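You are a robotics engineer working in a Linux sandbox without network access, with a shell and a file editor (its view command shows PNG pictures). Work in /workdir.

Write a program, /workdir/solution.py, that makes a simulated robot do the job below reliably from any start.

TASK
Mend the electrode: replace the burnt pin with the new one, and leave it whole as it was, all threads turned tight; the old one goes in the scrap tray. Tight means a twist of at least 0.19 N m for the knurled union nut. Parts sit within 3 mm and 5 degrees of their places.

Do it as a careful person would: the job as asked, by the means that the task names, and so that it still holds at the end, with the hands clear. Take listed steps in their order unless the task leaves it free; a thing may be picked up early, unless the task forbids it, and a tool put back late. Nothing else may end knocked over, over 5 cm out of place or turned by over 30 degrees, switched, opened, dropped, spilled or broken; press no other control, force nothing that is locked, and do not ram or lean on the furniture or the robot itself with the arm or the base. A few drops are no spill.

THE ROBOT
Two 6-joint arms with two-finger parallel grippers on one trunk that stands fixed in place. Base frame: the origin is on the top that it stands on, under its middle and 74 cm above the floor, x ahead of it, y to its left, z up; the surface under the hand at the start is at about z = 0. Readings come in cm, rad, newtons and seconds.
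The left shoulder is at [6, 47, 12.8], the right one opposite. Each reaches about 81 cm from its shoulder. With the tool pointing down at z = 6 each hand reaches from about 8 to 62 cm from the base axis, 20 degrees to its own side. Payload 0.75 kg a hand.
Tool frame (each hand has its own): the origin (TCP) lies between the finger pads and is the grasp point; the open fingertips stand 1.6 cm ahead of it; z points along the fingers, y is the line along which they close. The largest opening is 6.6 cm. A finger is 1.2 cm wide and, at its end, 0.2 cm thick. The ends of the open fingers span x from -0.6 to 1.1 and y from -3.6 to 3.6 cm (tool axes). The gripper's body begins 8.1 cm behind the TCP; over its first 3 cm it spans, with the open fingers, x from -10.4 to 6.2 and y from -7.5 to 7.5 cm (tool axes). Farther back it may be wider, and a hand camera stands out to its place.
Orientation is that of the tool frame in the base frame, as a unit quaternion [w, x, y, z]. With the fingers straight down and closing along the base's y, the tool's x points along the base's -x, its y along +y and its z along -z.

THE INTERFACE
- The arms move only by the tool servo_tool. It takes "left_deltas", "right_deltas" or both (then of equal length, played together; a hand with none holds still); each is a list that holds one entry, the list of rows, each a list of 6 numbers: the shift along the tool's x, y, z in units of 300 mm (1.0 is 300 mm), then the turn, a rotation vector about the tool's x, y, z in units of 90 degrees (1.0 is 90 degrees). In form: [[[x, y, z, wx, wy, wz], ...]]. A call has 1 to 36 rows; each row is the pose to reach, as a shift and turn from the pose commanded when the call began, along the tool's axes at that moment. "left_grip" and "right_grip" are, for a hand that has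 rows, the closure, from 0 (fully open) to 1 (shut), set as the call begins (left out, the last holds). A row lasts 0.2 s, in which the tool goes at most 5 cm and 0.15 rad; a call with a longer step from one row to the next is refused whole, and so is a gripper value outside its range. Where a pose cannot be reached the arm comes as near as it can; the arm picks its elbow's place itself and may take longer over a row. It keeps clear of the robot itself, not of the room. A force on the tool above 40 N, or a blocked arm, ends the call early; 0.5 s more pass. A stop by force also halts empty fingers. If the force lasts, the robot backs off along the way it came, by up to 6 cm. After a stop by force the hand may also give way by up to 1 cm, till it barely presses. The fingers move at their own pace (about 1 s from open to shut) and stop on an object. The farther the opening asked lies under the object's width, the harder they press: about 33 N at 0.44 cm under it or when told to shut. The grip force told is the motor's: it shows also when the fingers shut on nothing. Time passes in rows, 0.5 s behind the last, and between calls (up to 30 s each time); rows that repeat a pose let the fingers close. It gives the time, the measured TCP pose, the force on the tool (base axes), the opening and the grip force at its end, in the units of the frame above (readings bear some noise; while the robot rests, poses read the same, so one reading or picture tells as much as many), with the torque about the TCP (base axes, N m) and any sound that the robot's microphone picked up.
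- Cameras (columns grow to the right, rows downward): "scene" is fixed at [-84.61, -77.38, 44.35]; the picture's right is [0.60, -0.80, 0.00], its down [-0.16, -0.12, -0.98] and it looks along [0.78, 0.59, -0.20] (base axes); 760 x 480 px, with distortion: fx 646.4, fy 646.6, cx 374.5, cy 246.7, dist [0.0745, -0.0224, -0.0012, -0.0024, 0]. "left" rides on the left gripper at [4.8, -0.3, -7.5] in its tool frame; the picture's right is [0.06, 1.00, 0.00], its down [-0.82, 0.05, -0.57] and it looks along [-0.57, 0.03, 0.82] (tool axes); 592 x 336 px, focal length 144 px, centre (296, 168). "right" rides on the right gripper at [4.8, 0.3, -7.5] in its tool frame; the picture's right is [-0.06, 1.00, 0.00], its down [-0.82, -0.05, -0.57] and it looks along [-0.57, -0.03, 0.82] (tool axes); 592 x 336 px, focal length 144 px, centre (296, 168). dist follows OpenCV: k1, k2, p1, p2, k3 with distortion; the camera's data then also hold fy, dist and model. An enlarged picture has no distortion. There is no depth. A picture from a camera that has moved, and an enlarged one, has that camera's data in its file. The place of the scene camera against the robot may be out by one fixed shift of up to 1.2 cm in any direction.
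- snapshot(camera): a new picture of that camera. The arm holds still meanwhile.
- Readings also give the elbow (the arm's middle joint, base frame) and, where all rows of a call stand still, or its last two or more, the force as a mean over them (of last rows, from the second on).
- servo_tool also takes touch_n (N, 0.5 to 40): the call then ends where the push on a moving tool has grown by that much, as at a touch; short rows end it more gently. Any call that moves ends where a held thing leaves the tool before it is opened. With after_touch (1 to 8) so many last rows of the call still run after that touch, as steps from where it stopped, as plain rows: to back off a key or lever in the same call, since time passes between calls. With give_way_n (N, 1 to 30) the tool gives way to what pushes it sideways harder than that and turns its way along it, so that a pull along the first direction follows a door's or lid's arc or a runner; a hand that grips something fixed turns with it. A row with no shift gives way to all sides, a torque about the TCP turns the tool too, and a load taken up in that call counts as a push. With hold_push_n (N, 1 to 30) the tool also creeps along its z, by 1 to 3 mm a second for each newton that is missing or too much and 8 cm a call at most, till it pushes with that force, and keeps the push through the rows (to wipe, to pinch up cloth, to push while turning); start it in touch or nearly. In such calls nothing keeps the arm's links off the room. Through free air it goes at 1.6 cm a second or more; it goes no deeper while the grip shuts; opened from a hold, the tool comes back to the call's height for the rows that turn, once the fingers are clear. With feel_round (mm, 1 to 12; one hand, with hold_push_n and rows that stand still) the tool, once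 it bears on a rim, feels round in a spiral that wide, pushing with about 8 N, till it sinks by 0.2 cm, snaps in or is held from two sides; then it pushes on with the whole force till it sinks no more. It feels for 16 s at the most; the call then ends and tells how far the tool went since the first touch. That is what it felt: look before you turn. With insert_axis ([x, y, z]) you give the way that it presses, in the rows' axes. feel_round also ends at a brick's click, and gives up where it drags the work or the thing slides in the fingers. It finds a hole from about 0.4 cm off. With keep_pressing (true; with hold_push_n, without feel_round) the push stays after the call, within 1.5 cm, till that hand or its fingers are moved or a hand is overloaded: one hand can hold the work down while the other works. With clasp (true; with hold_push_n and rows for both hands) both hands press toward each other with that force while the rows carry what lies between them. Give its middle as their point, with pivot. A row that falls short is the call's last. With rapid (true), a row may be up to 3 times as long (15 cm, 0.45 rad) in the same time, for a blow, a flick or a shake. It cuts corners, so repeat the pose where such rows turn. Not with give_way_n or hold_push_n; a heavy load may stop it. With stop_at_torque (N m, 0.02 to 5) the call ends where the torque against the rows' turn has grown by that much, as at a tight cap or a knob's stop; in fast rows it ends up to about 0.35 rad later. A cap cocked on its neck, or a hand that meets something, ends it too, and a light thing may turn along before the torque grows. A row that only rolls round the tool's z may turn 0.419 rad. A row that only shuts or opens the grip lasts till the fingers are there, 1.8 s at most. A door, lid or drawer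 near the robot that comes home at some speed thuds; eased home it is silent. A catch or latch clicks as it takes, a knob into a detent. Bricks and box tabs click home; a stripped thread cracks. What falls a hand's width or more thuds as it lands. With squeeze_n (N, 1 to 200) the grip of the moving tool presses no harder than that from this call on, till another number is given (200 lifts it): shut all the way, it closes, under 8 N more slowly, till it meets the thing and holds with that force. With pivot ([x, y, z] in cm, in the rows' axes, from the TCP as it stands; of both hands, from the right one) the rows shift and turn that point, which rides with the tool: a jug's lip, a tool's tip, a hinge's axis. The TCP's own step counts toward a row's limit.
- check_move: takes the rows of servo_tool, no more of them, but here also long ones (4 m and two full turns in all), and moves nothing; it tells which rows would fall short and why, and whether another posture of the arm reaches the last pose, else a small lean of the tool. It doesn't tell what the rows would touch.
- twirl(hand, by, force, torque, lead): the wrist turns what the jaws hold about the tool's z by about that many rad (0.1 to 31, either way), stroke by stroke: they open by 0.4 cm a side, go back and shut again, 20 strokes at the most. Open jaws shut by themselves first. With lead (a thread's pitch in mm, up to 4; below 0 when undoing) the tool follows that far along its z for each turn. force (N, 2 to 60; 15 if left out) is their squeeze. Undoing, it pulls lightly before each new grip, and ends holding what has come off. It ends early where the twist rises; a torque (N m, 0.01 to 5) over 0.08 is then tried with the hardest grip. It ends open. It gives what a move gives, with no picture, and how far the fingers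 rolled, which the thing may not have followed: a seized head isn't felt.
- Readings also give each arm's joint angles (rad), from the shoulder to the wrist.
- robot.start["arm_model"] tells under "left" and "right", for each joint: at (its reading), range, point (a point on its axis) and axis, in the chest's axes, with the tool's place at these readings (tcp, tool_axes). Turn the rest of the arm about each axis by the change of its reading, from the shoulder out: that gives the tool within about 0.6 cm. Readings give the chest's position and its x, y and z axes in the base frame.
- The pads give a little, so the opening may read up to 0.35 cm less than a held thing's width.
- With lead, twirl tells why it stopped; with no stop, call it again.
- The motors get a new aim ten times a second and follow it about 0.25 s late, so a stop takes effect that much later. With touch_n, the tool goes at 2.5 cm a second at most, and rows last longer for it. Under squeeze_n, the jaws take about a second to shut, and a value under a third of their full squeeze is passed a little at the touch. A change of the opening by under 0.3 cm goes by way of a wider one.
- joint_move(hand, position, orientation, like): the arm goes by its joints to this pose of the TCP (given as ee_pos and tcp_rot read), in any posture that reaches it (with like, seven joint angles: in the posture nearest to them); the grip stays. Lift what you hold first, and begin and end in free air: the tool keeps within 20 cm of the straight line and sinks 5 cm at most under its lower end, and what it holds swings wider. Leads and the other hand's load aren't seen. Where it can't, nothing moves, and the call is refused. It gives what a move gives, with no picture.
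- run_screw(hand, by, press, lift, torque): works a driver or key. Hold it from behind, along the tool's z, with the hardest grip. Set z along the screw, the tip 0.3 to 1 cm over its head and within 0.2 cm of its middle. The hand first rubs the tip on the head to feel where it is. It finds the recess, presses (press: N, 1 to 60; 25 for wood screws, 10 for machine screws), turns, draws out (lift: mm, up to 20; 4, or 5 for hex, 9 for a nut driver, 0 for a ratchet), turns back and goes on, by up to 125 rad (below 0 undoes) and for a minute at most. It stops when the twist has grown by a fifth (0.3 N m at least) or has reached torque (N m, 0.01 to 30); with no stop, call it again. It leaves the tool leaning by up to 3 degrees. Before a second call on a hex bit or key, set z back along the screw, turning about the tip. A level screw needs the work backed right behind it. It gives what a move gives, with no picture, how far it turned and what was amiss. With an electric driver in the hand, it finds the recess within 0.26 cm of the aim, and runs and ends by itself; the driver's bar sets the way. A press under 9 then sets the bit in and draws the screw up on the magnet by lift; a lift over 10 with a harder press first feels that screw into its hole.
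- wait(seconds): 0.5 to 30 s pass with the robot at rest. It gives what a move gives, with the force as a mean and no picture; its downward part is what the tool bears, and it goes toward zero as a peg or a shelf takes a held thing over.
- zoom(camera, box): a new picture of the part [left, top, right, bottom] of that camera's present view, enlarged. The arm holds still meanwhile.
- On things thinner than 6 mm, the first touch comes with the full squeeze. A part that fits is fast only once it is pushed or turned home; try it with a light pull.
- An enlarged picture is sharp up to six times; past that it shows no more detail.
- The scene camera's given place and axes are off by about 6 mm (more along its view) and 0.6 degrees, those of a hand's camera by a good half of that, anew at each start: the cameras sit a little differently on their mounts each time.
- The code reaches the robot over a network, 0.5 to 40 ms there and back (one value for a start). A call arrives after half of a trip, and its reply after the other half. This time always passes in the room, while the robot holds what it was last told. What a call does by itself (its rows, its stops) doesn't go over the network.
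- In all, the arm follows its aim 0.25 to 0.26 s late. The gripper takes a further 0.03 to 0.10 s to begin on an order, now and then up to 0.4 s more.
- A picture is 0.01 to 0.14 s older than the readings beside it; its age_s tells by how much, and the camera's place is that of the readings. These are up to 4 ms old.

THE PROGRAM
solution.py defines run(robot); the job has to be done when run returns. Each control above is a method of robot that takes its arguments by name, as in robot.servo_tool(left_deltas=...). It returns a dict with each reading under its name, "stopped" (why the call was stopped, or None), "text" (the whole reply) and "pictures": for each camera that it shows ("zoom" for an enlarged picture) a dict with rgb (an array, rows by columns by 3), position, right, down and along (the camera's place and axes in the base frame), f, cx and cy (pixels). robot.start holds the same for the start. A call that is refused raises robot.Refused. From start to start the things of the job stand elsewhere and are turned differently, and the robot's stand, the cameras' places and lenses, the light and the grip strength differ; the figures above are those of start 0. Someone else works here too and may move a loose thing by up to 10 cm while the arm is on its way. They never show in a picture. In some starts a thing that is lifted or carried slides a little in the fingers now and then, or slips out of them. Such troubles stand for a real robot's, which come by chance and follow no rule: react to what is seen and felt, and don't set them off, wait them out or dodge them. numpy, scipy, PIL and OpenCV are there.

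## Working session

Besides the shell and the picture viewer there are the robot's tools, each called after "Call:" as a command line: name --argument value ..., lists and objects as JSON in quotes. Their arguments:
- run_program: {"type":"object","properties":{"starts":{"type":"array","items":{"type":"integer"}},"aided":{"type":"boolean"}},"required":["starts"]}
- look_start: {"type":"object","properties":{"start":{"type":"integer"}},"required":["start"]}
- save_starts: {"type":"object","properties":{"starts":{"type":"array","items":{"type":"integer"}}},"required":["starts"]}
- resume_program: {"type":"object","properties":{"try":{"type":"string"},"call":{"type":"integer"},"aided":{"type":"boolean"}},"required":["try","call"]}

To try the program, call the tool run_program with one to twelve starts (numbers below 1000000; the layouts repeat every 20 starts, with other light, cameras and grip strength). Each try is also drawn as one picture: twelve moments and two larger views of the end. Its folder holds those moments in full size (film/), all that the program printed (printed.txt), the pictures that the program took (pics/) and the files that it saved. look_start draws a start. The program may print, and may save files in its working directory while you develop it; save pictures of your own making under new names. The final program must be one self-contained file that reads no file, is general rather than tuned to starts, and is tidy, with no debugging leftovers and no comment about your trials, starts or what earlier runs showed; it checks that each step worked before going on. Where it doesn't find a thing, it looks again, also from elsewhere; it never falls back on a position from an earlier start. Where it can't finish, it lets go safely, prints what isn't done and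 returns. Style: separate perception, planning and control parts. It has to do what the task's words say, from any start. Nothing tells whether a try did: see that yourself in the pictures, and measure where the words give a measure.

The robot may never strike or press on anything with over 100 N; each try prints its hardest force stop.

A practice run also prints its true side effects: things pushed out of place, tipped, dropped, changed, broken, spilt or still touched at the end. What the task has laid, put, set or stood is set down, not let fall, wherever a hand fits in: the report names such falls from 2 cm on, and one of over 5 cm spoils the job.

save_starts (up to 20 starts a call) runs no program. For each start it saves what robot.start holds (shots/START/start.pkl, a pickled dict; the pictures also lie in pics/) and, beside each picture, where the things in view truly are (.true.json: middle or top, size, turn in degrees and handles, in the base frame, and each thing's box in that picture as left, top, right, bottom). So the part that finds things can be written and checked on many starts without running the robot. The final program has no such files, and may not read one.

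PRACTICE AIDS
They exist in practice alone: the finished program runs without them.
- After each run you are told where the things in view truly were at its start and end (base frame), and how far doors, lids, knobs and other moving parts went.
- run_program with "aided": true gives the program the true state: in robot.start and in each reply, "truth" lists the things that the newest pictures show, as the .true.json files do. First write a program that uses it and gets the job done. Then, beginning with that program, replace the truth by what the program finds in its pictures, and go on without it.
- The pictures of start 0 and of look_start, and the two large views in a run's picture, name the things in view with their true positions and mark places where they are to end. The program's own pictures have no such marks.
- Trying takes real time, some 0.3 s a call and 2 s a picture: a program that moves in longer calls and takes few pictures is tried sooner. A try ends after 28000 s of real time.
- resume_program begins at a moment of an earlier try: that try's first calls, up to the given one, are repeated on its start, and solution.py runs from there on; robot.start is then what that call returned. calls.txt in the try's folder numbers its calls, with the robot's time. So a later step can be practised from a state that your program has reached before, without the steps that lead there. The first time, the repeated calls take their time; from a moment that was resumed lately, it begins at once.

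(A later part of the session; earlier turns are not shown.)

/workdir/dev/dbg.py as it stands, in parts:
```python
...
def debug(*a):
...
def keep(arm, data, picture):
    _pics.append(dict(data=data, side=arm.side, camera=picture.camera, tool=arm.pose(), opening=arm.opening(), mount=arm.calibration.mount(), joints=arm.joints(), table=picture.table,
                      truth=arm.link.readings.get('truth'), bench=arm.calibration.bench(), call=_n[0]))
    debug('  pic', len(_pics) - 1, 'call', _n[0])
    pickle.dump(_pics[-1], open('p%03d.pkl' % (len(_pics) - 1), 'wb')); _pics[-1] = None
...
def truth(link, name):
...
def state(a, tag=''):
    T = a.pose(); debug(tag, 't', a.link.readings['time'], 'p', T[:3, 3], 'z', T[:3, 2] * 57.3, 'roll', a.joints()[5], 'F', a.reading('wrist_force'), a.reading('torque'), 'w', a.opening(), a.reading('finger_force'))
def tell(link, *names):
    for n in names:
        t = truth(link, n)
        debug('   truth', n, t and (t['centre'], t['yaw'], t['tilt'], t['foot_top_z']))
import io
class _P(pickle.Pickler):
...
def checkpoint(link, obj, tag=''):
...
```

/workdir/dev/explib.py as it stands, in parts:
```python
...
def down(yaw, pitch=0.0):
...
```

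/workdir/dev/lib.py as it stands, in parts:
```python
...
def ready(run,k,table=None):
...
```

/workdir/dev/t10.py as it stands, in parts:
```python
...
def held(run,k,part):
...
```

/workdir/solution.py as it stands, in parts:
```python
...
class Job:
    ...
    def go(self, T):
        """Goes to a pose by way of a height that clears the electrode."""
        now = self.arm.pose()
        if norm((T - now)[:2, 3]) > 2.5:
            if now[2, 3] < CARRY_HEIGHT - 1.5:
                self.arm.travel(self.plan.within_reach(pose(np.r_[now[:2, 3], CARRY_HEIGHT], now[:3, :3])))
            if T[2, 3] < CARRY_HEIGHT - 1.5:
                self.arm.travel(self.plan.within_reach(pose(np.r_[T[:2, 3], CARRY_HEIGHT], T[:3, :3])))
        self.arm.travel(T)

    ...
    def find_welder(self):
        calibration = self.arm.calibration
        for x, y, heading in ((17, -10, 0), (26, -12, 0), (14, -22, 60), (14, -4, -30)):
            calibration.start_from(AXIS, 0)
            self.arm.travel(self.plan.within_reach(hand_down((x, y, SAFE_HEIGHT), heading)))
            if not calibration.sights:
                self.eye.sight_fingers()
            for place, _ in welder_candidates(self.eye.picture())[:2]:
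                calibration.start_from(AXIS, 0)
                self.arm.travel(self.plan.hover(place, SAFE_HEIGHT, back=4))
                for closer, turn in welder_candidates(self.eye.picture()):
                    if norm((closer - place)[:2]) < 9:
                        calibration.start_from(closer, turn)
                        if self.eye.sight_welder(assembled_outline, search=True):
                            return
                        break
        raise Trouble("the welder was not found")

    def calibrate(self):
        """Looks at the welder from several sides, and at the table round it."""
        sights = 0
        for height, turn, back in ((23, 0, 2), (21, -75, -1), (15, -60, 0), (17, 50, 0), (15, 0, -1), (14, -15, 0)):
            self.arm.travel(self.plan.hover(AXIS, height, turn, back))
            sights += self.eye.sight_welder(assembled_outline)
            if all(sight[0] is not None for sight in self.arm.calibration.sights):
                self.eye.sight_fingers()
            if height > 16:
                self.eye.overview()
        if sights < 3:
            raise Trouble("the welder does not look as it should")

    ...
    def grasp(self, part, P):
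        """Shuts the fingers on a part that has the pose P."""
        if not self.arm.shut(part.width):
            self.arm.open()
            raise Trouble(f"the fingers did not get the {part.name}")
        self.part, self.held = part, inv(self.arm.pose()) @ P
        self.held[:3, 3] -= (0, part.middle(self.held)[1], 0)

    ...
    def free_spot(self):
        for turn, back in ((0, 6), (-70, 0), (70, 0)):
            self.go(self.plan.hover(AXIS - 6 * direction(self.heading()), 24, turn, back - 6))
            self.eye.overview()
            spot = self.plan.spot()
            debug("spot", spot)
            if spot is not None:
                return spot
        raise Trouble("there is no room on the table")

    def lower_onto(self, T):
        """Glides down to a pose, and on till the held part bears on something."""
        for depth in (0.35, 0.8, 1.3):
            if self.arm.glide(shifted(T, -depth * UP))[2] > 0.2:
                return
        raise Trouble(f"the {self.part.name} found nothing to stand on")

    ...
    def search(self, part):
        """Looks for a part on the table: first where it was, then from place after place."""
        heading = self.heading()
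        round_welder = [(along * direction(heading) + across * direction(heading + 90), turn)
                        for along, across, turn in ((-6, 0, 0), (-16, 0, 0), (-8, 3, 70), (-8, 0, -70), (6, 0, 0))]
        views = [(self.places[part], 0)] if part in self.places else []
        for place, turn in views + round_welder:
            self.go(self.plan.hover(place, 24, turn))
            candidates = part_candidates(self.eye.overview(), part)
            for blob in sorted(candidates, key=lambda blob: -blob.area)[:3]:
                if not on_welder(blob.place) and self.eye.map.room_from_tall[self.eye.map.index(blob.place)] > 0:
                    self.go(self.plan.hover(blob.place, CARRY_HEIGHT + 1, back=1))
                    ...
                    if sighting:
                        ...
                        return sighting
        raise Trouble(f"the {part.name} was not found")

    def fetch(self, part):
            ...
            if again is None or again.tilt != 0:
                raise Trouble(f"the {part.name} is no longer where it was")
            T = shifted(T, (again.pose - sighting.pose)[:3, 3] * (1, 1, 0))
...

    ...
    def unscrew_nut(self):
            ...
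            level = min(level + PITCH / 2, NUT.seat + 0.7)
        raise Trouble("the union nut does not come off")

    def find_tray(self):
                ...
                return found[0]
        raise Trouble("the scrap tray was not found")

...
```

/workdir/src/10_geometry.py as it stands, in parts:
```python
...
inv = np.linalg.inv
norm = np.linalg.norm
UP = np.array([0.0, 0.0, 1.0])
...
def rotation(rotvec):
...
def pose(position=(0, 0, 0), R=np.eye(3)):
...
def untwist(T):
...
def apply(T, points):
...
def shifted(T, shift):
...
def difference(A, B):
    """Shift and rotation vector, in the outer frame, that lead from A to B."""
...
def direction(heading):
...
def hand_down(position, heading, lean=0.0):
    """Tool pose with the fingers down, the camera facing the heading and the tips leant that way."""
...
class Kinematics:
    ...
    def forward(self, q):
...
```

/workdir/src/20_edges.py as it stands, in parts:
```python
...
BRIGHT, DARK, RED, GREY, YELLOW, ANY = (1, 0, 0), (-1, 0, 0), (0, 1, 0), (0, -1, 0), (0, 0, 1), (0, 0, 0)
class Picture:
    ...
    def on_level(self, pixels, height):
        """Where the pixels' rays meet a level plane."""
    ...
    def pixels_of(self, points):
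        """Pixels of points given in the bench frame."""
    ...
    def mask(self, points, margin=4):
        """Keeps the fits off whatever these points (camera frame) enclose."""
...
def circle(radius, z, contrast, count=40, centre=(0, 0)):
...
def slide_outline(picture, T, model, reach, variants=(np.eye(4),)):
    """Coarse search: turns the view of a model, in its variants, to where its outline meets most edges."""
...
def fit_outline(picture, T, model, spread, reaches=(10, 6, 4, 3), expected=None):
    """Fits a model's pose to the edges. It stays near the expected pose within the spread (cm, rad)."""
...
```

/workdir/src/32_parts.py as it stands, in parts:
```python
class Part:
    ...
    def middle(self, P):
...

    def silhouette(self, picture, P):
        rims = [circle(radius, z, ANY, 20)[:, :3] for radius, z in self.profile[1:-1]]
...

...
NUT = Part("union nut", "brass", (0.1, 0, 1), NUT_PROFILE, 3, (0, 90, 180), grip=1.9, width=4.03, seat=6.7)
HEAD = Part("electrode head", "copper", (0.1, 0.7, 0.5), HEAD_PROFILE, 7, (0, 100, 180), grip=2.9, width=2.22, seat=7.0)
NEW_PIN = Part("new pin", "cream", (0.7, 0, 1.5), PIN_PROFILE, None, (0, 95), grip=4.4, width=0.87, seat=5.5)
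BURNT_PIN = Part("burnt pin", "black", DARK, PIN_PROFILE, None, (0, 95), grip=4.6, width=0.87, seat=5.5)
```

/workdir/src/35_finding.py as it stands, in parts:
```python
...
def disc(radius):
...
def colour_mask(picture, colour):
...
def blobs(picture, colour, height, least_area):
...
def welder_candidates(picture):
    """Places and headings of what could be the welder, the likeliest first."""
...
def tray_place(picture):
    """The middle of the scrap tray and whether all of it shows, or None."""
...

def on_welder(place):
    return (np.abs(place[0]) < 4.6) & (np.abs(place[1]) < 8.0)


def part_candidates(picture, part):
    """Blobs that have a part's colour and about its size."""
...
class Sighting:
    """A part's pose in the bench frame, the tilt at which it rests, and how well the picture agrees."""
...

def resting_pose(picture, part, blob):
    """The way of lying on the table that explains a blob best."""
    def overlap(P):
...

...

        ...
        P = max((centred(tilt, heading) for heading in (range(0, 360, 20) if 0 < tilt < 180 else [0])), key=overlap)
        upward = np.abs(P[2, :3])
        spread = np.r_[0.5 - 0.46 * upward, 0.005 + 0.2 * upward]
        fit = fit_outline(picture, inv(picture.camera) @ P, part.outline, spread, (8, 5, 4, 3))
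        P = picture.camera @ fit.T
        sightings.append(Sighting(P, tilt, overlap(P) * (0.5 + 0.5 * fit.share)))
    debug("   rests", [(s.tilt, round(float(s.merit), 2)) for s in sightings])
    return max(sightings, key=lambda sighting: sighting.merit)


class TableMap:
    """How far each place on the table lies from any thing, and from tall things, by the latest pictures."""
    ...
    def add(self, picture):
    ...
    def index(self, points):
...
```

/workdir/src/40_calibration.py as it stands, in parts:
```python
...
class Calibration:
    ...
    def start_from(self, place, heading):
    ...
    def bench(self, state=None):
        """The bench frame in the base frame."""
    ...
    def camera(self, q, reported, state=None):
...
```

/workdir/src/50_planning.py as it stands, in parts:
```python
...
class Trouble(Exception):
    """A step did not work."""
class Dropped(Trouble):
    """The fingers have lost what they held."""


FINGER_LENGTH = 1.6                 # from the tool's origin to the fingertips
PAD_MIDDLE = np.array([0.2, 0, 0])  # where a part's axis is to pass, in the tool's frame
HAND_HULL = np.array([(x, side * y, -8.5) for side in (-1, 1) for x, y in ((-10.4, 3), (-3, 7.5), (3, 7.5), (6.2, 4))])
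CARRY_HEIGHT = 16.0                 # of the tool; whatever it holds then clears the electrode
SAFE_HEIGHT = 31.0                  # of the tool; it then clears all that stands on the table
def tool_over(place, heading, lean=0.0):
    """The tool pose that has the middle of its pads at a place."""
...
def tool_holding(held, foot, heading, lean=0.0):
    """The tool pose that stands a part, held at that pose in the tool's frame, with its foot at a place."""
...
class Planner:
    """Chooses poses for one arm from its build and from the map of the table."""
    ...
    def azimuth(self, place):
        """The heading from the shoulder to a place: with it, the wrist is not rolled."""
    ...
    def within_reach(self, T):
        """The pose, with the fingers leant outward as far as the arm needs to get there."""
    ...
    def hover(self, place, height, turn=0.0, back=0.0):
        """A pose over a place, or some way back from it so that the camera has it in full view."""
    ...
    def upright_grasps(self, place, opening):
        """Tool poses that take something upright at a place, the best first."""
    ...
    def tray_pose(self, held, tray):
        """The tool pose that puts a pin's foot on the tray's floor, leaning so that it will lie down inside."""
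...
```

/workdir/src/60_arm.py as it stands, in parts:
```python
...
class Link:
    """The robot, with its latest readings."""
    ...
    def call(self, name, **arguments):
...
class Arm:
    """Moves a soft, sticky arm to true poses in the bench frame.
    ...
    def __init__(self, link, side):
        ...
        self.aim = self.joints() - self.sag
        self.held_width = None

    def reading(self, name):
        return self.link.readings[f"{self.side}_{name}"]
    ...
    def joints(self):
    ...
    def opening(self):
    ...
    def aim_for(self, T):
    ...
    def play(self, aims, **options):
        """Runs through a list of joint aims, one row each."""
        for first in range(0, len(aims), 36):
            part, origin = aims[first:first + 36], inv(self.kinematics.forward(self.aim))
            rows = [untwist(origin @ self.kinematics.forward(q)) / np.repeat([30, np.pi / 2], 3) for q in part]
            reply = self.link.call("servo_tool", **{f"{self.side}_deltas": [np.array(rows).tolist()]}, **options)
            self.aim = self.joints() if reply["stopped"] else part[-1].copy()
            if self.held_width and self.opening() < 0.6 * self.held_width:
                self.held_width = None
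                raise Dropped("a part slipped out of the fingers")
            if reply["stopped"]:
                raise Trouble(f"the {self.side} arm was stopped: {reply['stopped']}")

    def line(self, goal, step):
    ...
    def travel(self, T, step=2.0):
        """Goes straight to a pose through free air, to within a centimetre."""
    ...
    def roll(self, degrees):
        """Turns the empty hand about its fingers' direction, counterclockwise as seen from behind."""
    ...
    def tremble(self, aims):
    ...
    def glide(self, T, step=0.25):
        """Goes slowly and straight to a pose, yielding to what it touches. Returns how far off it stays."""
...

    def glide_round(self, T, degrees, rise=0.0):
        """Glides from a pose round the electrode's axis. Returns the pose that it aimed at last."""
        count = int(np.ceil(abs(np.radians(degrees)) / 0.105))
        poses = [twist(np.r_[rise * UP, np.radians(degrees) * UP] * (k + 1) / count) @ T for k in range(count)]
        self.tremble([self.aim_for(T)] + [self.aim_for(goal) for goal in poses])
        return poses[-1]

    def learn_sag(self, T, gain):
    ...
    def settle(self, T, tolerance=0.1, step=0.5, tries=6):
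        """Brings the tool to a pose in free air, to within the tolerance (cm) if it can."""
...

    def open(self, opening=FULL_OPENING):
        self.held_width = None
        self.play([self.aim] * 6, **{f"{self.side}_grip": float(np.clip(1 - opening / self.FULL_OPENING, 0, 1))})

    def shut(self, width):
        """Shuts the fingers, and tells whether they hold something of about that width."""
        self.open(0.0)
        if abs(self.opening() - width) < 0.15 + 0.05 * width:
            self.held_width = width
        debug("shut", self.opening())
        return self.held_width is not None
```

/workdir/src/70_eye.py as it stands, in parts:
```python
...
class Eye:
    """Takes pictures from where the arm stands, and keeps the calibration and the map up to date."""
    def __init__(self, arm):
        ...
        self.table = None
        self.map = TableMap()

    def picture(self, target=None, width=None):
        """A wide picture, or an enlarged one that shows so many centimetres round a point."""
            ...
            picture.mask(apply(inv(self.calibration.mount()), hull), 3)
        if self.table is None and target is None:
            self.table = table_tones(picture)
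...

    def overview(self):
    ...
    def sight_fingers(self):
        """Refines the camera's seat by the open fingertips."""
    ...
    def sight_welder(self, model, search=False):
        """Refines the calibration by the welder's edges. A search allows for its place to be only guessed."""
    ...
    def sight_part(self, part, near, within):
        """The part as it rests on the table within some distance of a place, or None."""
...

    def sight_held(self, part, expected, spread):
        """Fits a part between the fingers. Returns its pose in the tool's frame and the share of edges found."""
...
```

View /tmp/m1.png

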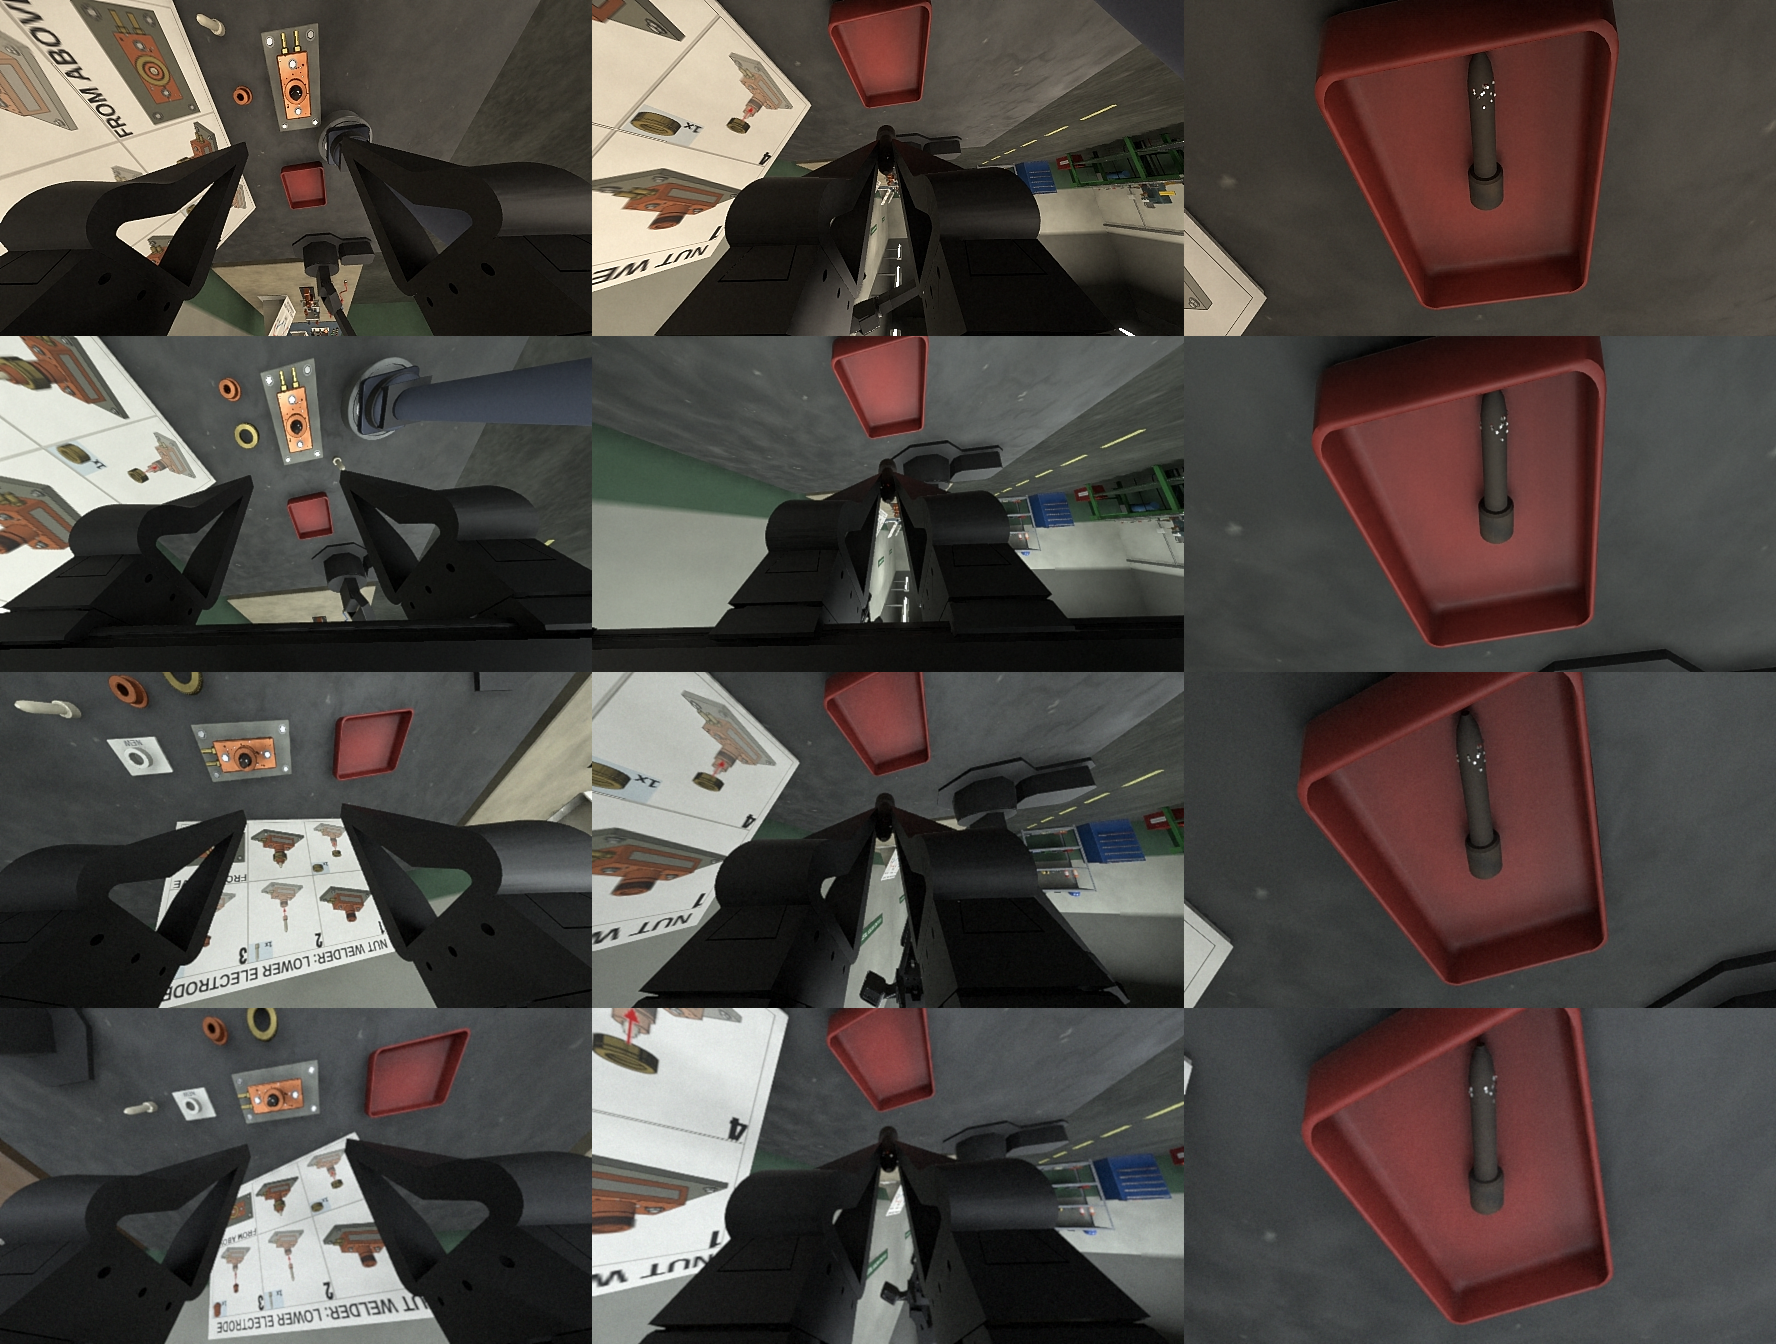

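```bash
cd /workdir; cat > /tmp/a.py <<'EOF'
exec(open('/workdir/dev/lib.py').read())
import re,time
def refit(picture, part, start, slides=(0,-0.25,-0.5,-0.8,-1.1), reaches=(6,4,3)):
    spread=(0.3,0.3,0.3,0.1,0.1,0.01)
    fits=[fit_outline(picture,start@pose(UP*z),part.outline,spread,reaches) for z in slides]
    return max(fits,key=lambda f:f.count)
for run in ('014_start54','014_start57'):
    t=open('/workdir/runs/%s/out.txt'%run).read()
    items=re.findall(r'pic (\d+) call \d+\nheld (new pin|electrode head|union nut)',t)
    last=None
    for k,n in items:
        part={'new pin':NEW_PIN,'electrode head':HEAD,'union nut':NUT}[n]
        p,pic=ready(run,int(k)); M=p['mount']
        t0=time.time()
        if n!=last:
            exp=pose((0.2,0,part.grip),np.diag([-1.,1,-1])); st=inv(M)@exp
            f=fit_outline(pic,slide_outline(pic,st,part.outline,16),part.outline,(0.3,0.3,0.3,0.1,0.1,0.01),(8,5,4,3),expected=st); base=f.T; last=n; print(n)
        else: f=refit(pic,part,base)
        D=inv(base)@f.T
        print(k,(M@f.T)[:3,3],np.degrees((M@f.T)[:2,2]),round(f.share,2),f.count,'mid shift',part.middle(D)-UP*part.height/2,np.degrees(D[:2,2]),round(time.time()-t0,2))
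EOF
python3 /tmp/a.py
```

```text
new pin
22 [-0.037  0.059  4.096] [ 1.275 -0.475] 0.84 26 mid shift [0. 0. 0.] [0. 0.] 0.02
23 [-0.019  0.054  4.017] [ 1.751 -0.424] 0.65 20 mid shift [-0.04  -0.003  0.08 ] [-0.471  0.051] 0.03
24 [-0.119  0.023  4.57 ] [3.863 1.263] 0.77 30 mid shift [-0.057  0.045 -0.479] [-2.583  1.739] 0.03
25 [-0.225  0.02   4.029] [ 3.888 -4.007] 0.57 21 mid shift [ 0.059 -0.217  0.055] [-2.609 -3.531] 0.03
26 [-0.004 -0.028  4.049] [2.75 0.29] 0.39 12 mid shift [-0.107 -0.052  0.047] [-1.466  0.767] 0.03
electrode head
32 [0.174 0.015 2.765] [0.654 0.496] 0.73 45 mid shift [ 0. -0.  0.] [0. 0.] 0.02
33 [0.153 0.022 3.174] [0.903 0.335] 0.82 55 mid shift [ 0.011  0.006 -0.409] [-0.25  -0.161] 0.03
34 [0.154 0.021 3.176] [0.914 0.394] 0.78 53 mid shift [ 0.011  0.006 -0.41 ] [-0.261 -0.1  ] 0.03
35 [-0.023 -0.029  3.309] [3.256 1.397] 0.78 54 mid shift [ 0.132 -0.019 -0.547] [-2.601  0.903] 0.03
36 [0.267 0.034 3.114] [-0.901 -0.02 ] 0.7 47 mid shift [-0.059  0.009 -0.347] [ 1.556 -0.514] 0.03
37 [ 0.045 -0.02   3.256] [2.151 1.258] 0.6 41 mid shift [ 0.089 -0.014 -0.491] [-1.497  0.763] 0.03
union nut
43 [0.373 0.046 1.716] [ 0.192 -0.254] 0.56 64 mid shift [-0.  0.  0.] [ 0. -0.] 0.02
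44 [0.413 0.033 1.61 ] [-0.411  0.278] 0.51 57 mid shift [-0.029 -0.005  0.106] [0.605 0.533] 0.03
45 [0.424 0.027 1.864] [-1.719  0.245] 0.45 51 mid shift [-0.02  -0.011 -0.148] [1.912 0.5  ] 0.03
46 [0.417 0.029 1.621] [-0.978  0.322] 0.45 50 mid shift [-0.025 -0.008  0.095] [1.173 0.578] 0.03
47 [0.429 0.036 1.66 ] [-1.545 -0.123] 0.55 61 mid shift [-0.028 -0.009  0.056] [1.738 0.134] 0.03
48 [0.377 0.035 1.706] [2.835 0.985] 0.49 58 mid shift [-0.048  0.008  0.009] [-2.642  1.243] 0.03
new pin
24 [ 0.343 -0.027  4.201] [0.356 0.468] 1.0 43 mid shift [ 0. -0. -0.] [ 0. -0.] 0.01
25 [ 0.336 -0.011  4.223] [0.285 0.115] 0.72 31 mid shift [ 0.011 -0.002 -0.022] [ 0.071 -0.354] 0.03
26 [ 0.289 -0.02   4.411] [-0.588  0.267] 0.95 40 mid shift [ 0.1   -0.002 -0.211] [ 0.944 -0.204] 0.03
27 [ 0.272 -0.015  4.091] [1.906 0.171] 0.98 40 mid shift [-0.004 -0.004  0.109] [-1.553 -0.302] 0.03
28 [0.381 0.07  4.709] [-0.131 -0.439] 0.44 20 mid shift [-0.015  0.055 -0.508] [ 0.486 -0.911] 0.03
electrode head
34 [0.242 0.009 2.875] [ 0.692 -0.077] 0.6 41 mid shift [-0.  0.  0.] [-0. -0.] 0.02
35 [ 0.23  -0.001  2.881] [0.884 0.096] 0.71 48 mid shift [ 0.008 -0.005 -0.007] [-0.193  0.173] 0.03
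36 [ 0.218 -0.005  2.906] [0.953 0.381] 0.62 42 mid shift [ 0.017 -0.003 -0.032] [-0.262  0.456] 0.03
37 [0.233 0.003 2.899] [0.735 0.157] 0.75 51 mid shift [ 0.009 -0.001 -0.025] [-0.043  0.232] 0.03
38 [ 0.154 -0.029  2.94 ] [1.932 0.726] 0.65 46 mid shift [ 0.059 -0.02  -0.066] [-1.239  0.799] 0.03
39 [ 0.204 -0.053  2.889] [1.257 1.16 ] 0.46 32 mid shift [ 0.026 -0.034 -0.015] [-0.567  1.233] 0.03
union nut
45 [0.169 0.017 1.821] [0.824 1.134] 0.63 71 mid shift [0. 0. 0.] [ 0. -0.] 0.02
46 [0.151 0.004 1.787] [0.947 1.071] 0.5 55 mid shift [ 0.017 -0.015  0.033] [-0.123 -0.065] 0.03
47 [ 0.151 -0.028  1.88 ] [3.208 3.357] 0.45 53 mid shift [-0.022 -0.007 -0.062] [-2.387  2.224] 0.03
48 [0.239 0.017 1.753] [-0.983  0.564] 0.39 42 mid shift [-0.039 -0.011  0.069] [ 1.806 -0.572] 0.03
49 [0.096 0.056 1.926] [1.348 0.102] 0.45 50 mid shift [ 0.064  0.024 -0.104] [-0.523 -1.033] 0.03
50 [0.143 0.069 1.92 ] [ 2.151 -1.218] 0.44 49 mid shift [ 0.004  0.015 -0.099] [-1.328 -2.352] 0.03
```

```bash
cd /workdir; python3 - <<'EOF'
import re
def sub(path, old, new):
    s=open(path).read(); assert s.count(old)==1,(path,old,s.count(old)); open(path,'w').write(s.replace(old,new))

# ---- arm
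sub('src/60_arm.py','''        self.held_width = None

    def reading''','''        self.part = self.held = None  # what the fingers hold, and its pose in the tool's frame

    def reading''')
sub('src/60_arm.py','''            part, origin = aims[first:first + 36], inv(self.kinematics.forward(self.aim))
            rows = [untwist(origin @ self.kinematics.forward(q)) / np.repeat([30, np.pi / 2], 3) for q in part]
            reply = self.link.call("servo_tool", **{f"{self.side}_deltas": [np.array(rows).tolist()]}, **options)
            self.aim = self.joints() if reply["stopped"] else part[-1].copy()
            if self.held_width and self.opening() < 0.6 * self.held_width:
                self.held_width = None
                raise Dropped("a part slipped out of the fingers")
            if reply["stopped"]:
                raise Trouble(f"the {self.side} arm was stopped: {reply['stopped']}")
''','''            batch, origin = aims[first:first + 36], inv(self.kinematics.forward(self.aim))
            rows = [untwist(origin @ self.kinematics.forward(q)) / np.repeat([30, np.pi / 2], 3) for q in batch]
            reply = self.link.call("servo_tool", **{f"{self.side}_deltas": [np.array(rows).tolist()]}, **options)
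            self.aim = self.joints() if reply["stopped"] else batch[-1].copy()
            if reply["stopped"]:
                self.link.call("wait", seconds=1.5)
            if self.part and self.opening() < 0.7 * self.part.width:
                part, self.part = self.part, None
                raise Dropped(part, self.pose()[:3, 3])
            if reply["stopped"]:
                raise Trouble(f"the {self.side} arm was stopped: {reply['stopped']}")
''')
sub('src/60_arm.py','''    def glide_round(self, T, degrees, rise=0.0):
        """Glides from a pose round the electrode's axis. Returns the pose that it aimed at last."""
        count = int(np.ceil(abs(np.radians(degrees)) / 0.105))
        poses = [twist(np.r_[rise * UP, np.radians(degrees) * UP] * (k + 1) / count) @ T for k in range(count)]
        self.tremble([self.aim_for(T)] + [self.aim_for(goal) for goal in poses])
        return poses[-1]
''','''    def glide_through(self, poses):
        self.tremble([self.aim_for(T) for T in poses])

    def feel_round(self, T, radius):
        """Glides in a widening spiral round a pose, and back to it."""
        shares = np.linspace(0, 1, 28)
        self.glide_through([shifted(T, radius * share ** 0.6 * direction(900 * share)) for share in shares] + [T, T])

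    def twist(self):
        """The torque (N m) with which something resists a clockwise turn of the hand, as seen from above."""
        return self.reading("torque")[2]
''')
s=open('src/60_arm.py').read()
s=s[:s.index('    def open(self')]+'''    def open(self, opening=FULL_OPENING):
        self.part = None
        self.play([self.aim] * 6, **{f"{self.side}_grip": float(np.clip(1 - opening / self.FULL_OPENING, 0, 1))})

    def grasp(self, part, P):
        """Shuts the fingers on a part that has the pose P, and tells whether they have got it."""
        self.open(0.0)
        debug("shut", self.opening())
        if abs(self.opening() - part.width) > 0.15 + 0.05 * part.width:
            self.open()
            return False
        self.part, self.held = part, inv(self.pose()) @ P
        self.held[1, 3] -= part.middle(self.held)[1]
        return True

    def foot(self):
        """Where the held part's foot is."""
        return (self.pose() @ self.held)[:3, 3]
'''
open('src/60_arm.py','w').write(s)

sub('src/50_planning.py','''    """The fingers have lost what they held."""
''','''    """The fingers have lost what they held."""

    def __init__(self, part, place):
        super().__init__(f"the {part.name} slipped out of the fingers")
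        self.part, self.place = part, place
''')

# ---- finding
sub('src/35_finding.py','''def on_welder(place):''','''def tray_contents(picture):
    """The area (cm2) that things cover inside the scrap tray."""
    found = blobs(picture, "red", 0.5, 25)
    if not found:
        return 0.0
    tray = max(found, key=lambda blob: blob.area)
    inside = cv2.fillConvexPoly(np.zeros_like(picture.masked), cv2.convexHull(np.argwhere(tray.mask)[:, ::-1]), 1)
    covered = cv2.erode(inside, disc(4)) & (1 - colour_mask(picture, "red")) & (picture.masked == 0)
    return tray.area * cv2.morphologyEx(covered, cv2.MORPH_OPEN, disc(2)).sum() / tray.mask.sum()


def on_welder(place):''')

# ---- eye
sub('src/70_eye.py','''        self.map = TableMap()
''','''        self.map = TableMap()
        self.last_held = None
''')
sub('src/70_eye.py','''    def picture(self, target=None, width=None):''','''    def picture(self, target=None, width=None, with_load=False):''')
sub('src/70_eye.py','''        if self.table is None and target is None:''','''        if arm.part and not with_load:
            picture.mask(apply(inv(self.calibration.mount()) @ arm.held, arm.part.hull()), 3)
        if self.table is None and target is None:''')
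s=open('src/70_eye.py').read()
s=s[:s.index('    def sight_held(')]+'''    def follow_part(self, part, P):
        """The pose of a part that is expected to rest within a centimetre of P, or None."""
        picture = self.picture(part.middle(P), 9)
        reach = int(0.5 * picture.f / norm(picture.camera[:3, 3] - P[:3, 3])) * 2
        start = picture.camera @ slide_outline(picture, inv(picture.camera) @ P, part.outline, reach)
        middle = picture.on_level(picture.pixels_of(part.middle(start)), part.middle(P)[2])
        P, share = fit_at_rest(picture, part, shifted(P, middle - part.middle(P)))
        shape = part.silhouette(picture, P)
        coloured = colour_mask(picture, part.colour)[shape].mean() if shape.any() else 0.0
        debug("follow", part.name, P[:3, 3], share, coloured)
        return P if share > 0.4 and coloured > 0.25 else None

    def sight_held(self, first=False):
        """Follows the held part's slide in the fingers, by its look against that just after the grasp."""
        arm, part, mount = self.arm, self.arm.part, self.calibration.mount()
        picture = self.picture(apply(arm.pose() @ arm.held, UP * part.height * 0.6), 5.8, with_load=True)
        start = inv(mount) @ arm.held if first else self.last_held.T
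        spread = (0.3, 0.3, 0.3, 0.1, 0.1, 0.01)
        if first:
            slid = slide_outline(picture, start, part.outline, 16)
            self.last_held = fit_outline(picture, slid, part.outline, spread, (8, 5, 4, 3), start)
            debug("held first", part.name, (mount @ self.last_held.T)[:3, 3], arm.held[:3, 3], self.last_held.share)
            return
        fit = max((fit_outline(picture, start @ pose(-UP * slide), part.outline, spread, (6, 4, 3))
                   for slide in (0, 0.25, 0.5, 0.8, 1.1)), key=lambda fit: fit.count)
        before, after = mount @ start, mount @ fit.T
        shift, turn = part.middle(after) - part.middle(before), difference(before, after)[4]
        debug("held", part.name, "shift", shift, np.degrees(turn), fit.share, fit.count)
        if fit.share > 0.7 * self.last_held.share:
            shift, turn = shift * (1, 0, 1) * (np.abs(shift) > 0.2), turn * (abs(turn) > 0.08)
            middle = part.middle(before)
            change = pose(middle + shift, rotation((0, turn, 0))) @ pose(-middle)
            arm.held, self.last_held.T = change @ arm.held, inv(mount) @ change @ before
'''
open('src/70_eye.py','w').write(s)

sub('src/35_finding.py','''        upward = np.abs(P[2, :3])
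        spread = np.r_[0.5 - 0.46 * upward, 0.005 + 0.2 * upward]
        fit = fit_outline(picture, inv(picture.camera) @ P, part.outline, spread, (8, 5, 4, 3))
        P = picture.camera @ fit.T
        sightings.append(Sighting(P, tilt, overlap(P) * (0.5 + 0.5 * fit.share)))
''','''        P, share = fit_at_rest(picture, part, P)
        sightings.append(Sighting(P, tilt, overlap(P) * (0.5 + 0.5 * share)))
''')
sub('src/35_finding.py','''def resting_pose(picture, part, blob):''','''def fit_at_rest(picture, part, P):
    """Slides and turns a resting part's pose onto the edges. Returns it with the share of edges found."""
    upward = np.abs(P[2, :3])
    spread = np.r_[0.5 - 0.46 * upward, 0.005 + 0.2 * upward]
    fit = fit_outline(picture, inv(picture.camera) @ P, part.outline, spread, (8, 5, 4, 3))
    return picture.camera @ fit.T, fit.share


def resting_pose(picture, part, blob):''')
sub('src/32_parts.py','''    def silhouette(self''','''    def hull(self):
        return np.vstack([circle(self.radius + 0.1, z, ANY, 12)[:, :3] for z in (-0.6, self.height)])

    def silhouette(self''')
EOF
cat > src/80_job.py <<'EOF'


# --------------------------------------------------------------------------------------------------
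# Control: the job
# --------------------------------------------------------------------------------------------------

AXIS = np.zeros(3)
PITCH = 0.15              # of the union nut's thread
THREAD_START = 7.35       # height of the nut's foot where its thread takes
THREAD_DEGREES = 1440     # from there to its seat
STROKE = (-145, 35)       # the hand's turns against the arm's heading between which it works the nut
TIGHT, TIGHT_AT_SLIP = 0.45, 0.33  # twist readings (N m): 0.19, with room for the wrist's friction and more

# Heights of a part's foot on its way into the electrode; the first is clear of it, the last is where it rests.
WAYS_IN = {NEW_PIN: (8.4, 6.8, NEW_PIN.seat), HEAD: (11.9, 10.5, 9.3, 8.0, HEAD.seat),
           NUT: (11.6, 10.2, 9.1, 8.1, THREAD_START + 0.1)}


class Job:
    def __init__(self, robot):
        self.link = Link(robot)
        self.arm, self.idle_arm = Arm(self.link, "right"), Arm(self.link, "left")
        self.eye = Eye(self.arm)
        self.plan = Planner(self.arm.calibration, self.eye.map)
        self.on_electrode = {NUT, HEAD, BURNT_PIN}
        self.places = {}

    # Getting about

    def go(self, T):
        """Goes to a pose by way of a height that clears the electrode."""
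        now = self.arm.pose()
        if norm((T - now)[:2, 3]) > 2.5:
            if now[2, 3] < CARRY_HEIGHT - 1.5:
                self.arm.travel(self.plan.within_reach(pose(np.r_[now[:2, 3], CARRY_HEIGHT], now[:3, :3])))
            if T[2, 3] < CARRY_HEIGHT - 1.5:
                self.arm.travel(self.plan.within_reach(pose(np.r_[T[:2, 3], CARRY_HEIGHT], T[:3, :3])))
        self.arm.travel(T)

    def heading(self):
        return self.plan.azimuth(AXIS)

    # Finding the welder

    def park_idle_arm(self):
        shoulder = self.idle_arm.kinematics.shoulder
        self.idle_arm.travel(hand_down((shoulder[0] + 20, shoulder[1] - 4, SAFE_HEIGHT + 1), -10))

    def find_welder(self):
        calibration = self.arm.calibration
        for x, y, heading in ((17, -10, 0), (26, -12, 0), (14, -22, 60), (14, -4, -30)):
            calibration.start_from(AXIS, 0)
            self.arm.travel(self.plan.within_reach(hand_down((x, y, SAFE_HEIGHT), heading)))
            if not calibration.sights:
                self.eye.sight_fingers()
            for place, _ in welder_candidates(self.eye.picture())[:2]:
                calibration.start_from(AXIS, 0)
                self.arm.travel(self.plan.hover(place, SAFE_HEIGHT, back=4))
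                for closer, turn in welder_candidates(self.eye.picture()):
                    if norm((closer - place)[:2]) < 9:
                        calibration.start_from(closer, turn)
                        if self.eye.sight_welder(assembled_outline, search=True):
                            return
                        break
        raise Trouble("the welder was not found")

    def calibrate(self):
        """Looks at the welder from several sides, and at the table round it."""
        sights = 0
        for height, turn, back in ((23, 0, 2), (21, -75, -1), (15, -60, 0), (17, 50, 0), (15, 0, -1), (14, -15, 0)):
            self.arm.travel(self.plan.hover(AXIS, height, turn, back))
            sights += self.eye.sight_welder(assembled_outline)
            if all(sight[0] is not None for sight in self.arm.calibration.sights):
                self.eye.sight_fingers()
            if height > 16:
                self.eye.overview()
        if sights < 3:
            raise Trouble("the welder does not look as it should")

    # Taking parts off the electrode

    def draw_out(self, rises):
        """Lifts the held part straight up, a little at a time, so that nothing jams."""
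        start, part = self.arm.pose(), self.arm.part
        for rise in rises:
            goal = shifted(start, rise * UP)
            for _ in range(3):
                miss = self.arm.glide(goal)
                if miss[2] < -0.9:
                    self.arm.glide(start)
                    self.arm.open()
                    raise Trouble(f"the {part.name} does not come free")
                self.arm.learn_sag(goal, 0.5)
                if norm(miss[:2]) < 0.08 + 0.04 * rise:
                    break
        self.on_electrode.discard(part)

    def take_off(self, part):
        """Lifts a loose part off the electrode, if the fingers find it there."""
        T = tool_over(UP * (part.seat + part.grip), self.heading())
        self.go(shifted(T, 4.5 * UP))
        self.arm.open(part.width + 2.6)
        self.arm.settle(shifted(T, 2 * UP), 0.2)
        self.arm.settle(T)
        if not self.arm.grasp(part, pose(UP * part.seat)):
            self.on_electrode.discard(part)
            return
        self.eye.sight_held(first=True)
        self.draw_out((0.8, 1.6, 2.5, 3.4, 5.0) if part is HEAD else (1.0, 2.4, 4.0))

    def nut_grip(self, level, turn):
        return tool_over(UP * (level + NUT.grip), self.heading() + turn)

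    def grasp_nut(self, level, turn):
        self.arm.settle(self.nut_grip(level, turn), 0.15)
        return self.arm.grasp(NUT, pose(UP * level))

    def turn_nut(self, levels, turns):
        """Glides round the electrode's axis, from the first level and turn to the second."""
        count = int(np.ceil(abs(turns[1] - turns[0]) / 6))
        self.arm.glide_through([self.nut_grip(level, turn) for level, turn in
                                np.linspace(*zip(levels, turns), count + 1)[1:]])

    def unscrew_nut(self):
        """Undoes the nut half a turn at a time, pulling lightly, until it follows the pull."""
        level, (first, last) = NUT.seat, STROKE
        self.go(shifted(self.nut_grip(level, first), 6 * UP))
        self.arm.open()
        self.arm.settle(shifted(self.nut_grip(level, first), 2.5 * UP), 0.25)
        for _ in range(16):
            if not self.grasp_nut(level, first):
                self.on_electrode.discard(NUT)
                return
            start = self.arm.pose()[2, 3] - NUT.grip
            self.eye.sight_held(first=True)
            self.turn_nut((start, start + 0.5), STROKE)
            state(self.arm, "turned")
            if self.arm.pose()[2, 3] - NUT.grip > start + 0.3:
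                self.draw_out((1.2, 2.6, 5.0))
                return
            self.arm.glide(self.nut_grip(start + PITCH / 2, last))
            self.arm.open()
            self.arm.roll(first - last)
            level = min(level + PITCH / 2, THREAD_START)
        raise Trouble("the union nut does not come off")

    # Setting parts down on the table

    def free_spot(self):
        """Finds a roomy place, and makes sure of it from close by."""
        for turn, back in ((0, 6), (-70, 0), (70, 0)):
            self.go(self.plan.hover(AXIS - back * direction(self.heading()), 24, turn))
            self.eye.overview()
            for _ in range(3):
                spot = self.plan.spot()
                debug("spot", spot)
                if spot is None:
                    break
                self.go(self.plan.hover(spot, CARRY_HEIGHT + 1, back=4))
                self.eye.overview()
                if self.eye.map.room[self.eye.map.index(spot)] > 2.8:
                    return spot
        raise Trouble("there is no room on the table")

    def lower_onto(self, T):
        """Glides down to a pose, and on till the held part bears on something."""
        for depth in (0.35, 0.8, 1.3):
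            if self.arm.glide(shifted(T, -depth * UP))[2] > 0.2:
                return
        raise Trouble(f"the {self.arm.part.name} found nothing to stand on")

    def set_down(self):
        part, spot = self.arm.part, self.free_spot()
        self.go(tool_holding(self.arm.held, spot + 3 * UP, self.plan.azimuth(spot)))
        self.eye.sight_held()
        T = tool_holding(self.arm.held, spot, self.plan.azimuth(spot))
        self.arm.settle(shifted(T, 1.2 * UP), 0.25)
        self.lower_onto(T)
        T[2, 3] = self.arm.pose()[2, 3]
        self.arm.glide(T)
        self.arm.open()
        self.places[part] = spot
        self.arm.glide(shifted(T, (part.height - part.grip + 2.8) * UP), 0.5)
        if self.eye.follow_part(part, pose(spot)) is None:
            raise Trouble(f"the {part.name} does not stand where it was put")

    # Finding and fetching loose parts

    def search(self, part):
        """Looks for a part on the table: first where it was, then from place after place."""
        heading = self.heading()
        round_welder = [(along * direction(heading) + across * direction(heading + 90), turn)
                        for along, across, turn in ((-6, 0, 0), (-16, 0, 0), (-8, 3, 70), (-8, 0, -70), (6, 0, 0))]
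        views = [(self.places[part], 0)] if part in self.places else []
        for place, turn in views + round_welder:
            self.go(self.plan.hover(place, 24, turn))
            candidates = part_candidates(self.eye.overview(), part)
            for blob in sorted(candidates, key=lambda blob: -blob.area)[:3]:
                if not on_welder(blob.place) and self.eye.map.room_from_tall[self.eye.map.index(blob.place)] > 0:
                    self.go(self.plan.hover(blob.place, CARRY_HEIGHT + 1, back=1))
                    sighting = self.eye.sight_part(part, blob.place, 2.5)
                    if sighting:
                        self.places[part] = part.middle(sighting.pose)
                        return sighting
        raise Trouble(f"the {part.name} was not found")

    def pick_up(self, part, P, T, above):
        """Takes a resting part with the tool at T, looking again at each stage of the way down."""
        self.go(self.plan.within_reach(shifted(T, (above + 2) * UP)))
        self.arm.open()
        for rise, tolerance in ((above, 0.25), (0.0, 0.12)):
            self.arm.settle(shifted(T, rise * UP), tolerance)
            now = self.eye.follow_part(part, P)
            if now is None:
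                raise Trouble(f"the {part.name} is no longer where it was")
            shift = (part.middle(now) - part.middle(P)) * (1, 1, 0)
            T, P = shifted(T, shift), shifted(P, shift)
        if norm((T - self.arm.pose())[:2, 3]) > 0.2:
            self.arm.settle(T)
        if not self.arm.grasp(part, P):
            raise Trouble(f"the fingers did not get the {part.name}")
        self.eye.sight_held(first=True)
        self.arm.glide(shifted(T, 1.5 * UP), 0.5)

    def fetch(self, part):
        sighting = self.search(part)
        if sighting.tilt != 0:
            raise Trouble(f"the {part.name} lies on its side")
        P = pose(sighting.pose[:3, 3] * (1, 1, 0))
        T = self.plan.upright_grasps(P[:3, 3] + UP * part.grip, Arm.FULL_OPENING)[0]
        self.pick_up(part, P, T, part.height - part.grip + FINGER_LENGTH + 1.2)

    def get(self, part):
        """Takes a part into the hand, from wherever it is."""
        if part in self.on_electrode and not self.arm.part:
            self.unscrew_nut() if part is NUT else self.take_off(part)
        if not self.arm.part:
            self.fetch(part)

    # The scrap tray

    def find_tray(self):
        for height, turn, ahead in ((22, 0, 2), (24, -70, 4), (24, 70, 4), (26, 0, -12)):
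            self.go(self.plan.hover(AXIS + ahead * direction(self.heading()), height, turn))
            found = tray_place(self.eye.overview())
            debug("tray", found)
            if found:
                return found[0]
        raise Trouble("the scrap tray was not found")

    def look_at_tray(self, tray):
        """The tray's place from close by, and the picture."""
        for _ in range(4):
            self.go(self.plan.hover(tray, CARRY_HEIGHT + 4, back=11))
            picture = self.eye.picture()
            found = tray_place(picture)
            debug("tray", tray, found)
            if found and found[1] and norm(found[0] - tray) < 3:
                return found[0], picture
            tray = found[0] if found else self.find_tray()
        raise Trouble("the scrap tray does not show whole")

    def lay_in_tray(self):
        tray, _ = self.look_at_tray(self.find_tray())
        T = self.plan.tray_pose(self.arm.held, tray)
        self.arm.travel(self.plan.within_reach(shifted(T, 9 * UP)))
        self.arm.travel(shifted(T, 4 * UP))
        self.arm.settle(shifted(T, 1.4 * UP), 0.3)
        self.arm.glide(shifted(T, -0.1 * UP))
        self.arm.open(3.0)
        self.places[BURNT_PIN] = tray
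        self.arm.travel(shifted(T, 5 * UP))
        return tray

    # Putting parts on the electrode

    def over_axis(self, height):
        return tool_holding(self.arm.held, UP * height, self.heading())

    def sink_to(self, height, press):
        """Lowers the held part's foot to a height, feeling round if it is held up. Tells whether it got there."""
        for radius in (0.0, 0.25, 0.5):
            if radius:
                self.arm.feel_round(self.over_axis(max(self.arm.foot()[2] - 0.45, height - press)), radius)
            self.arm.glide(self.over_axis(height - press), 0.15)
            if self.arm.foot()[2] > height + 0.3:
                self.eye.sight_held()
            debug("  foot", self.arm.foot(), "for", height)
            if self.arm.foot()[2] < height + 0.3 + 0.3 * (press == 0 or self.arm.part is NEW_PIN):
                return True
        return False

    def insert(self):
        """Puts the held part on the electrode's axis, as far down as it goes without turning."""
        part = self.arm.part
        clear, *way, rest = WAYS_IN[part]
        self.go(self.over_axis(clear + 1.5))
        self.eye.sight_held()
        self.arm.settle(self.over_axis(clear), 0.08)
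        self.eye.sight_held()
        tell(self.link, self.arm)
        if not (all(self.sink_to(height, 0.0) for height in way) and self.sink_to(rest, 0.4)):
            self.arm.glide(self.over_axis(clear + 1))
            raise Trouble(f"the {part.name} does not go into its place")
        self.on_electrode.add(part)

    def let_go(self):
        """Eases the press, opens the fingers and lifts them clear."""
        T, part = self.arm.pose(), self.arm.part
        self.arm.glide(T)
        self.arm.open(part.width + 2.6)
        self.arm.glide(shifted(T, 4.5 * UP), 0.5)

    def screw_on_nut(self):
        """Runs the held nut down its thread and tightens it. Returns the twist that was reached."""
        last, first = STROKE
        turn, turned, twist, slips = 0.0, 0.0, 0.0, 0
        while turned < THREAD_DEGREES + 1000:
            level = max(THREAD_START - PITCH * turned / 360, NUT.seat)
            if not self.arm.part:
                self.arm.roll(first - turn)
                turn = first
                if not self.grasp_nut(level, turn):
                    raise Trouble("the fingers did not get the union nut")
            step = min(3 if twist > 0.2 else 45 if turned < THREAD_DEGREES - 200 else 10, turn - last)
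            aim = level - (0.25 if turned < 720 else 0.05)
            self.turn_nut((aim, aim), (turn, turn - step))
            turn, turned, twist = turn - step, turned + step, self.arm.twist()
            if twist > 0.2:
                twist = np.mean([twist] + [self.link.call("wait", seconds=0.5) and self.arm.twist() for _ in range(2)])
            slipped = norm(apply(self.arm.pose(), PAD_MIDDLE)[:2]) > 0.45 and twist > 0.2
            debug("screw", turned, "twist", twist, "lag", (self.arm.joints() - self.arm.aim)[5] * 1e3, apply(self.arm.pose(), PAD_MIDDLE), self.arm.opening())
            slips += slipped
            done = twist > TIGHT or (slips > 1 and twist > TIGHT_AT_SLIP)
            if done or slipped or turn <= last:
                self.arm.glide(self.arm.pose())
                self.arm.open()
            if done:
                self.arm.glide(shifted(self.arm.pose(), 5 * UP), 0.5)
                if turned < THREAD_DEGREES - 400:
                    raise Trouble("the union nut binds before it is down")
                return twist
        self.arm.open()
        raise Trouble("the union nut does not take its thread")

    # The steps

    def put_aside(self, part):
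        self.get(part)
        self.set_down()

    def scrap_burnt_pin(self):
        self.get(BURNT_PIN)
        _, picture = self.look_at_tray(self.lay_in_tray())
        debug("contents", tray_contents(picture))
        if tray_contents(picture) < 1.5:
            raise Trouble("the burnt pin does not show in the scrap tray")

    def fit(self, part):
        self.get(part)
        self.insert()
        self.let_go()

    def fasten_nut(self):
        self.get(NUT)
        self.insert()
        print(f"The union nut is tight: the wrist read {self.screw_on_nut():.2f} N m.")

    def check_electrode(self):
        self.go(self.plan.hover(AXIS, 15, back=-1))
        self.eye.sight_welder(assembled_outline)

    def attempt(self, step, *arguments):
        """Does a step, and begins it anew from what is then found if something goes wrong."""
        for tries_left in reversed(range(4)):
            try:
                return step(*arguments)
            except Trouble as trouble:
                print(f"Trouble: {trouble}.")
                debug("TROUBLE", trouble, self.link.readings['time'])
                if isinstance(trouble, Dropped):
                    self.on_electrode.discard(trouble.part)
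                    self.places[trouble.part] = trouble.place
                    if norm(trouble.place[:2]) < 2.5:
                        self.on_electrode.add(trouble.part)
                    self.arm.open()
                if not tries_left:
                    raise

    def withdraw(self):
        self.go(self.plan.hover(AXIS, SAFE_HEIGHT, back=8))
EOF
cat > src/90_run.py <<'EOF'


def run(robot):
    job = Job(robot)
    steps = [("finding the welder", job.find_welder), ("measuring the welder's place", job.calibrate),
             ("taking off the union nut", job.put_aside, NUT), ("taking off the head", job.put_aside, HEAD),
             ("scrapping the burnt pin", job.scrap_burnt_pin), ("fitting the new pin", job.fit, NEW_PIN),
             ("fitting the head", job.fit, HEAD), ("tightening the union nut", job.fasten_nut),
             ("checking the electrode", job.check_electrode)]
    job.park_idle_arm()
    try:
        while steps:
            job.attempt(*steps[0][1:])
            checkpoint(job.link, job, steps[0][0])
            steps.pop(0)
        print("The electrode is mended.")
    except Trouble:
        print("Not done: " + ", ".join(name for name, *_ in steps) + ".")
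    job.withdraw()
EOF
python3 - <<'EOF'
s=open('/workdir/dev/dbg.py').read()
a=s.index('def tell('); b=s.index('import io')
s=s[:a]+'''_TN={'union nut':'knurled union nut'}
def tell(link, arm):
    t = arm.part and truth(link, _TN.get(arm.part.name, arm.part.name))
    if t:
        c = np.array(t['centre']) - arm.calibration.bench()[:3, 3] * (1, 1, 0)
        debug('   truth', t['centre'], 'tilt', t['tilt'], 'true-believed', c - arm.part.middle(arm.pose() @ arm.held))
'''+s[b:]
s=s.replace("joints=arm.joints(), table=picture.table,","joints=arm.joints(), table=picture.table, part=arm.part and arm.part.name, held=arm.held,")
open('/workdir/dev/dbg.py','w').write(s)
EOF
dev/build.sh; df -h /workdir | tail -1; du -sh runs; nproc
```

```text
/dev/vda        252G  2.5G   79G   4% /
1.1G	runs
2
```

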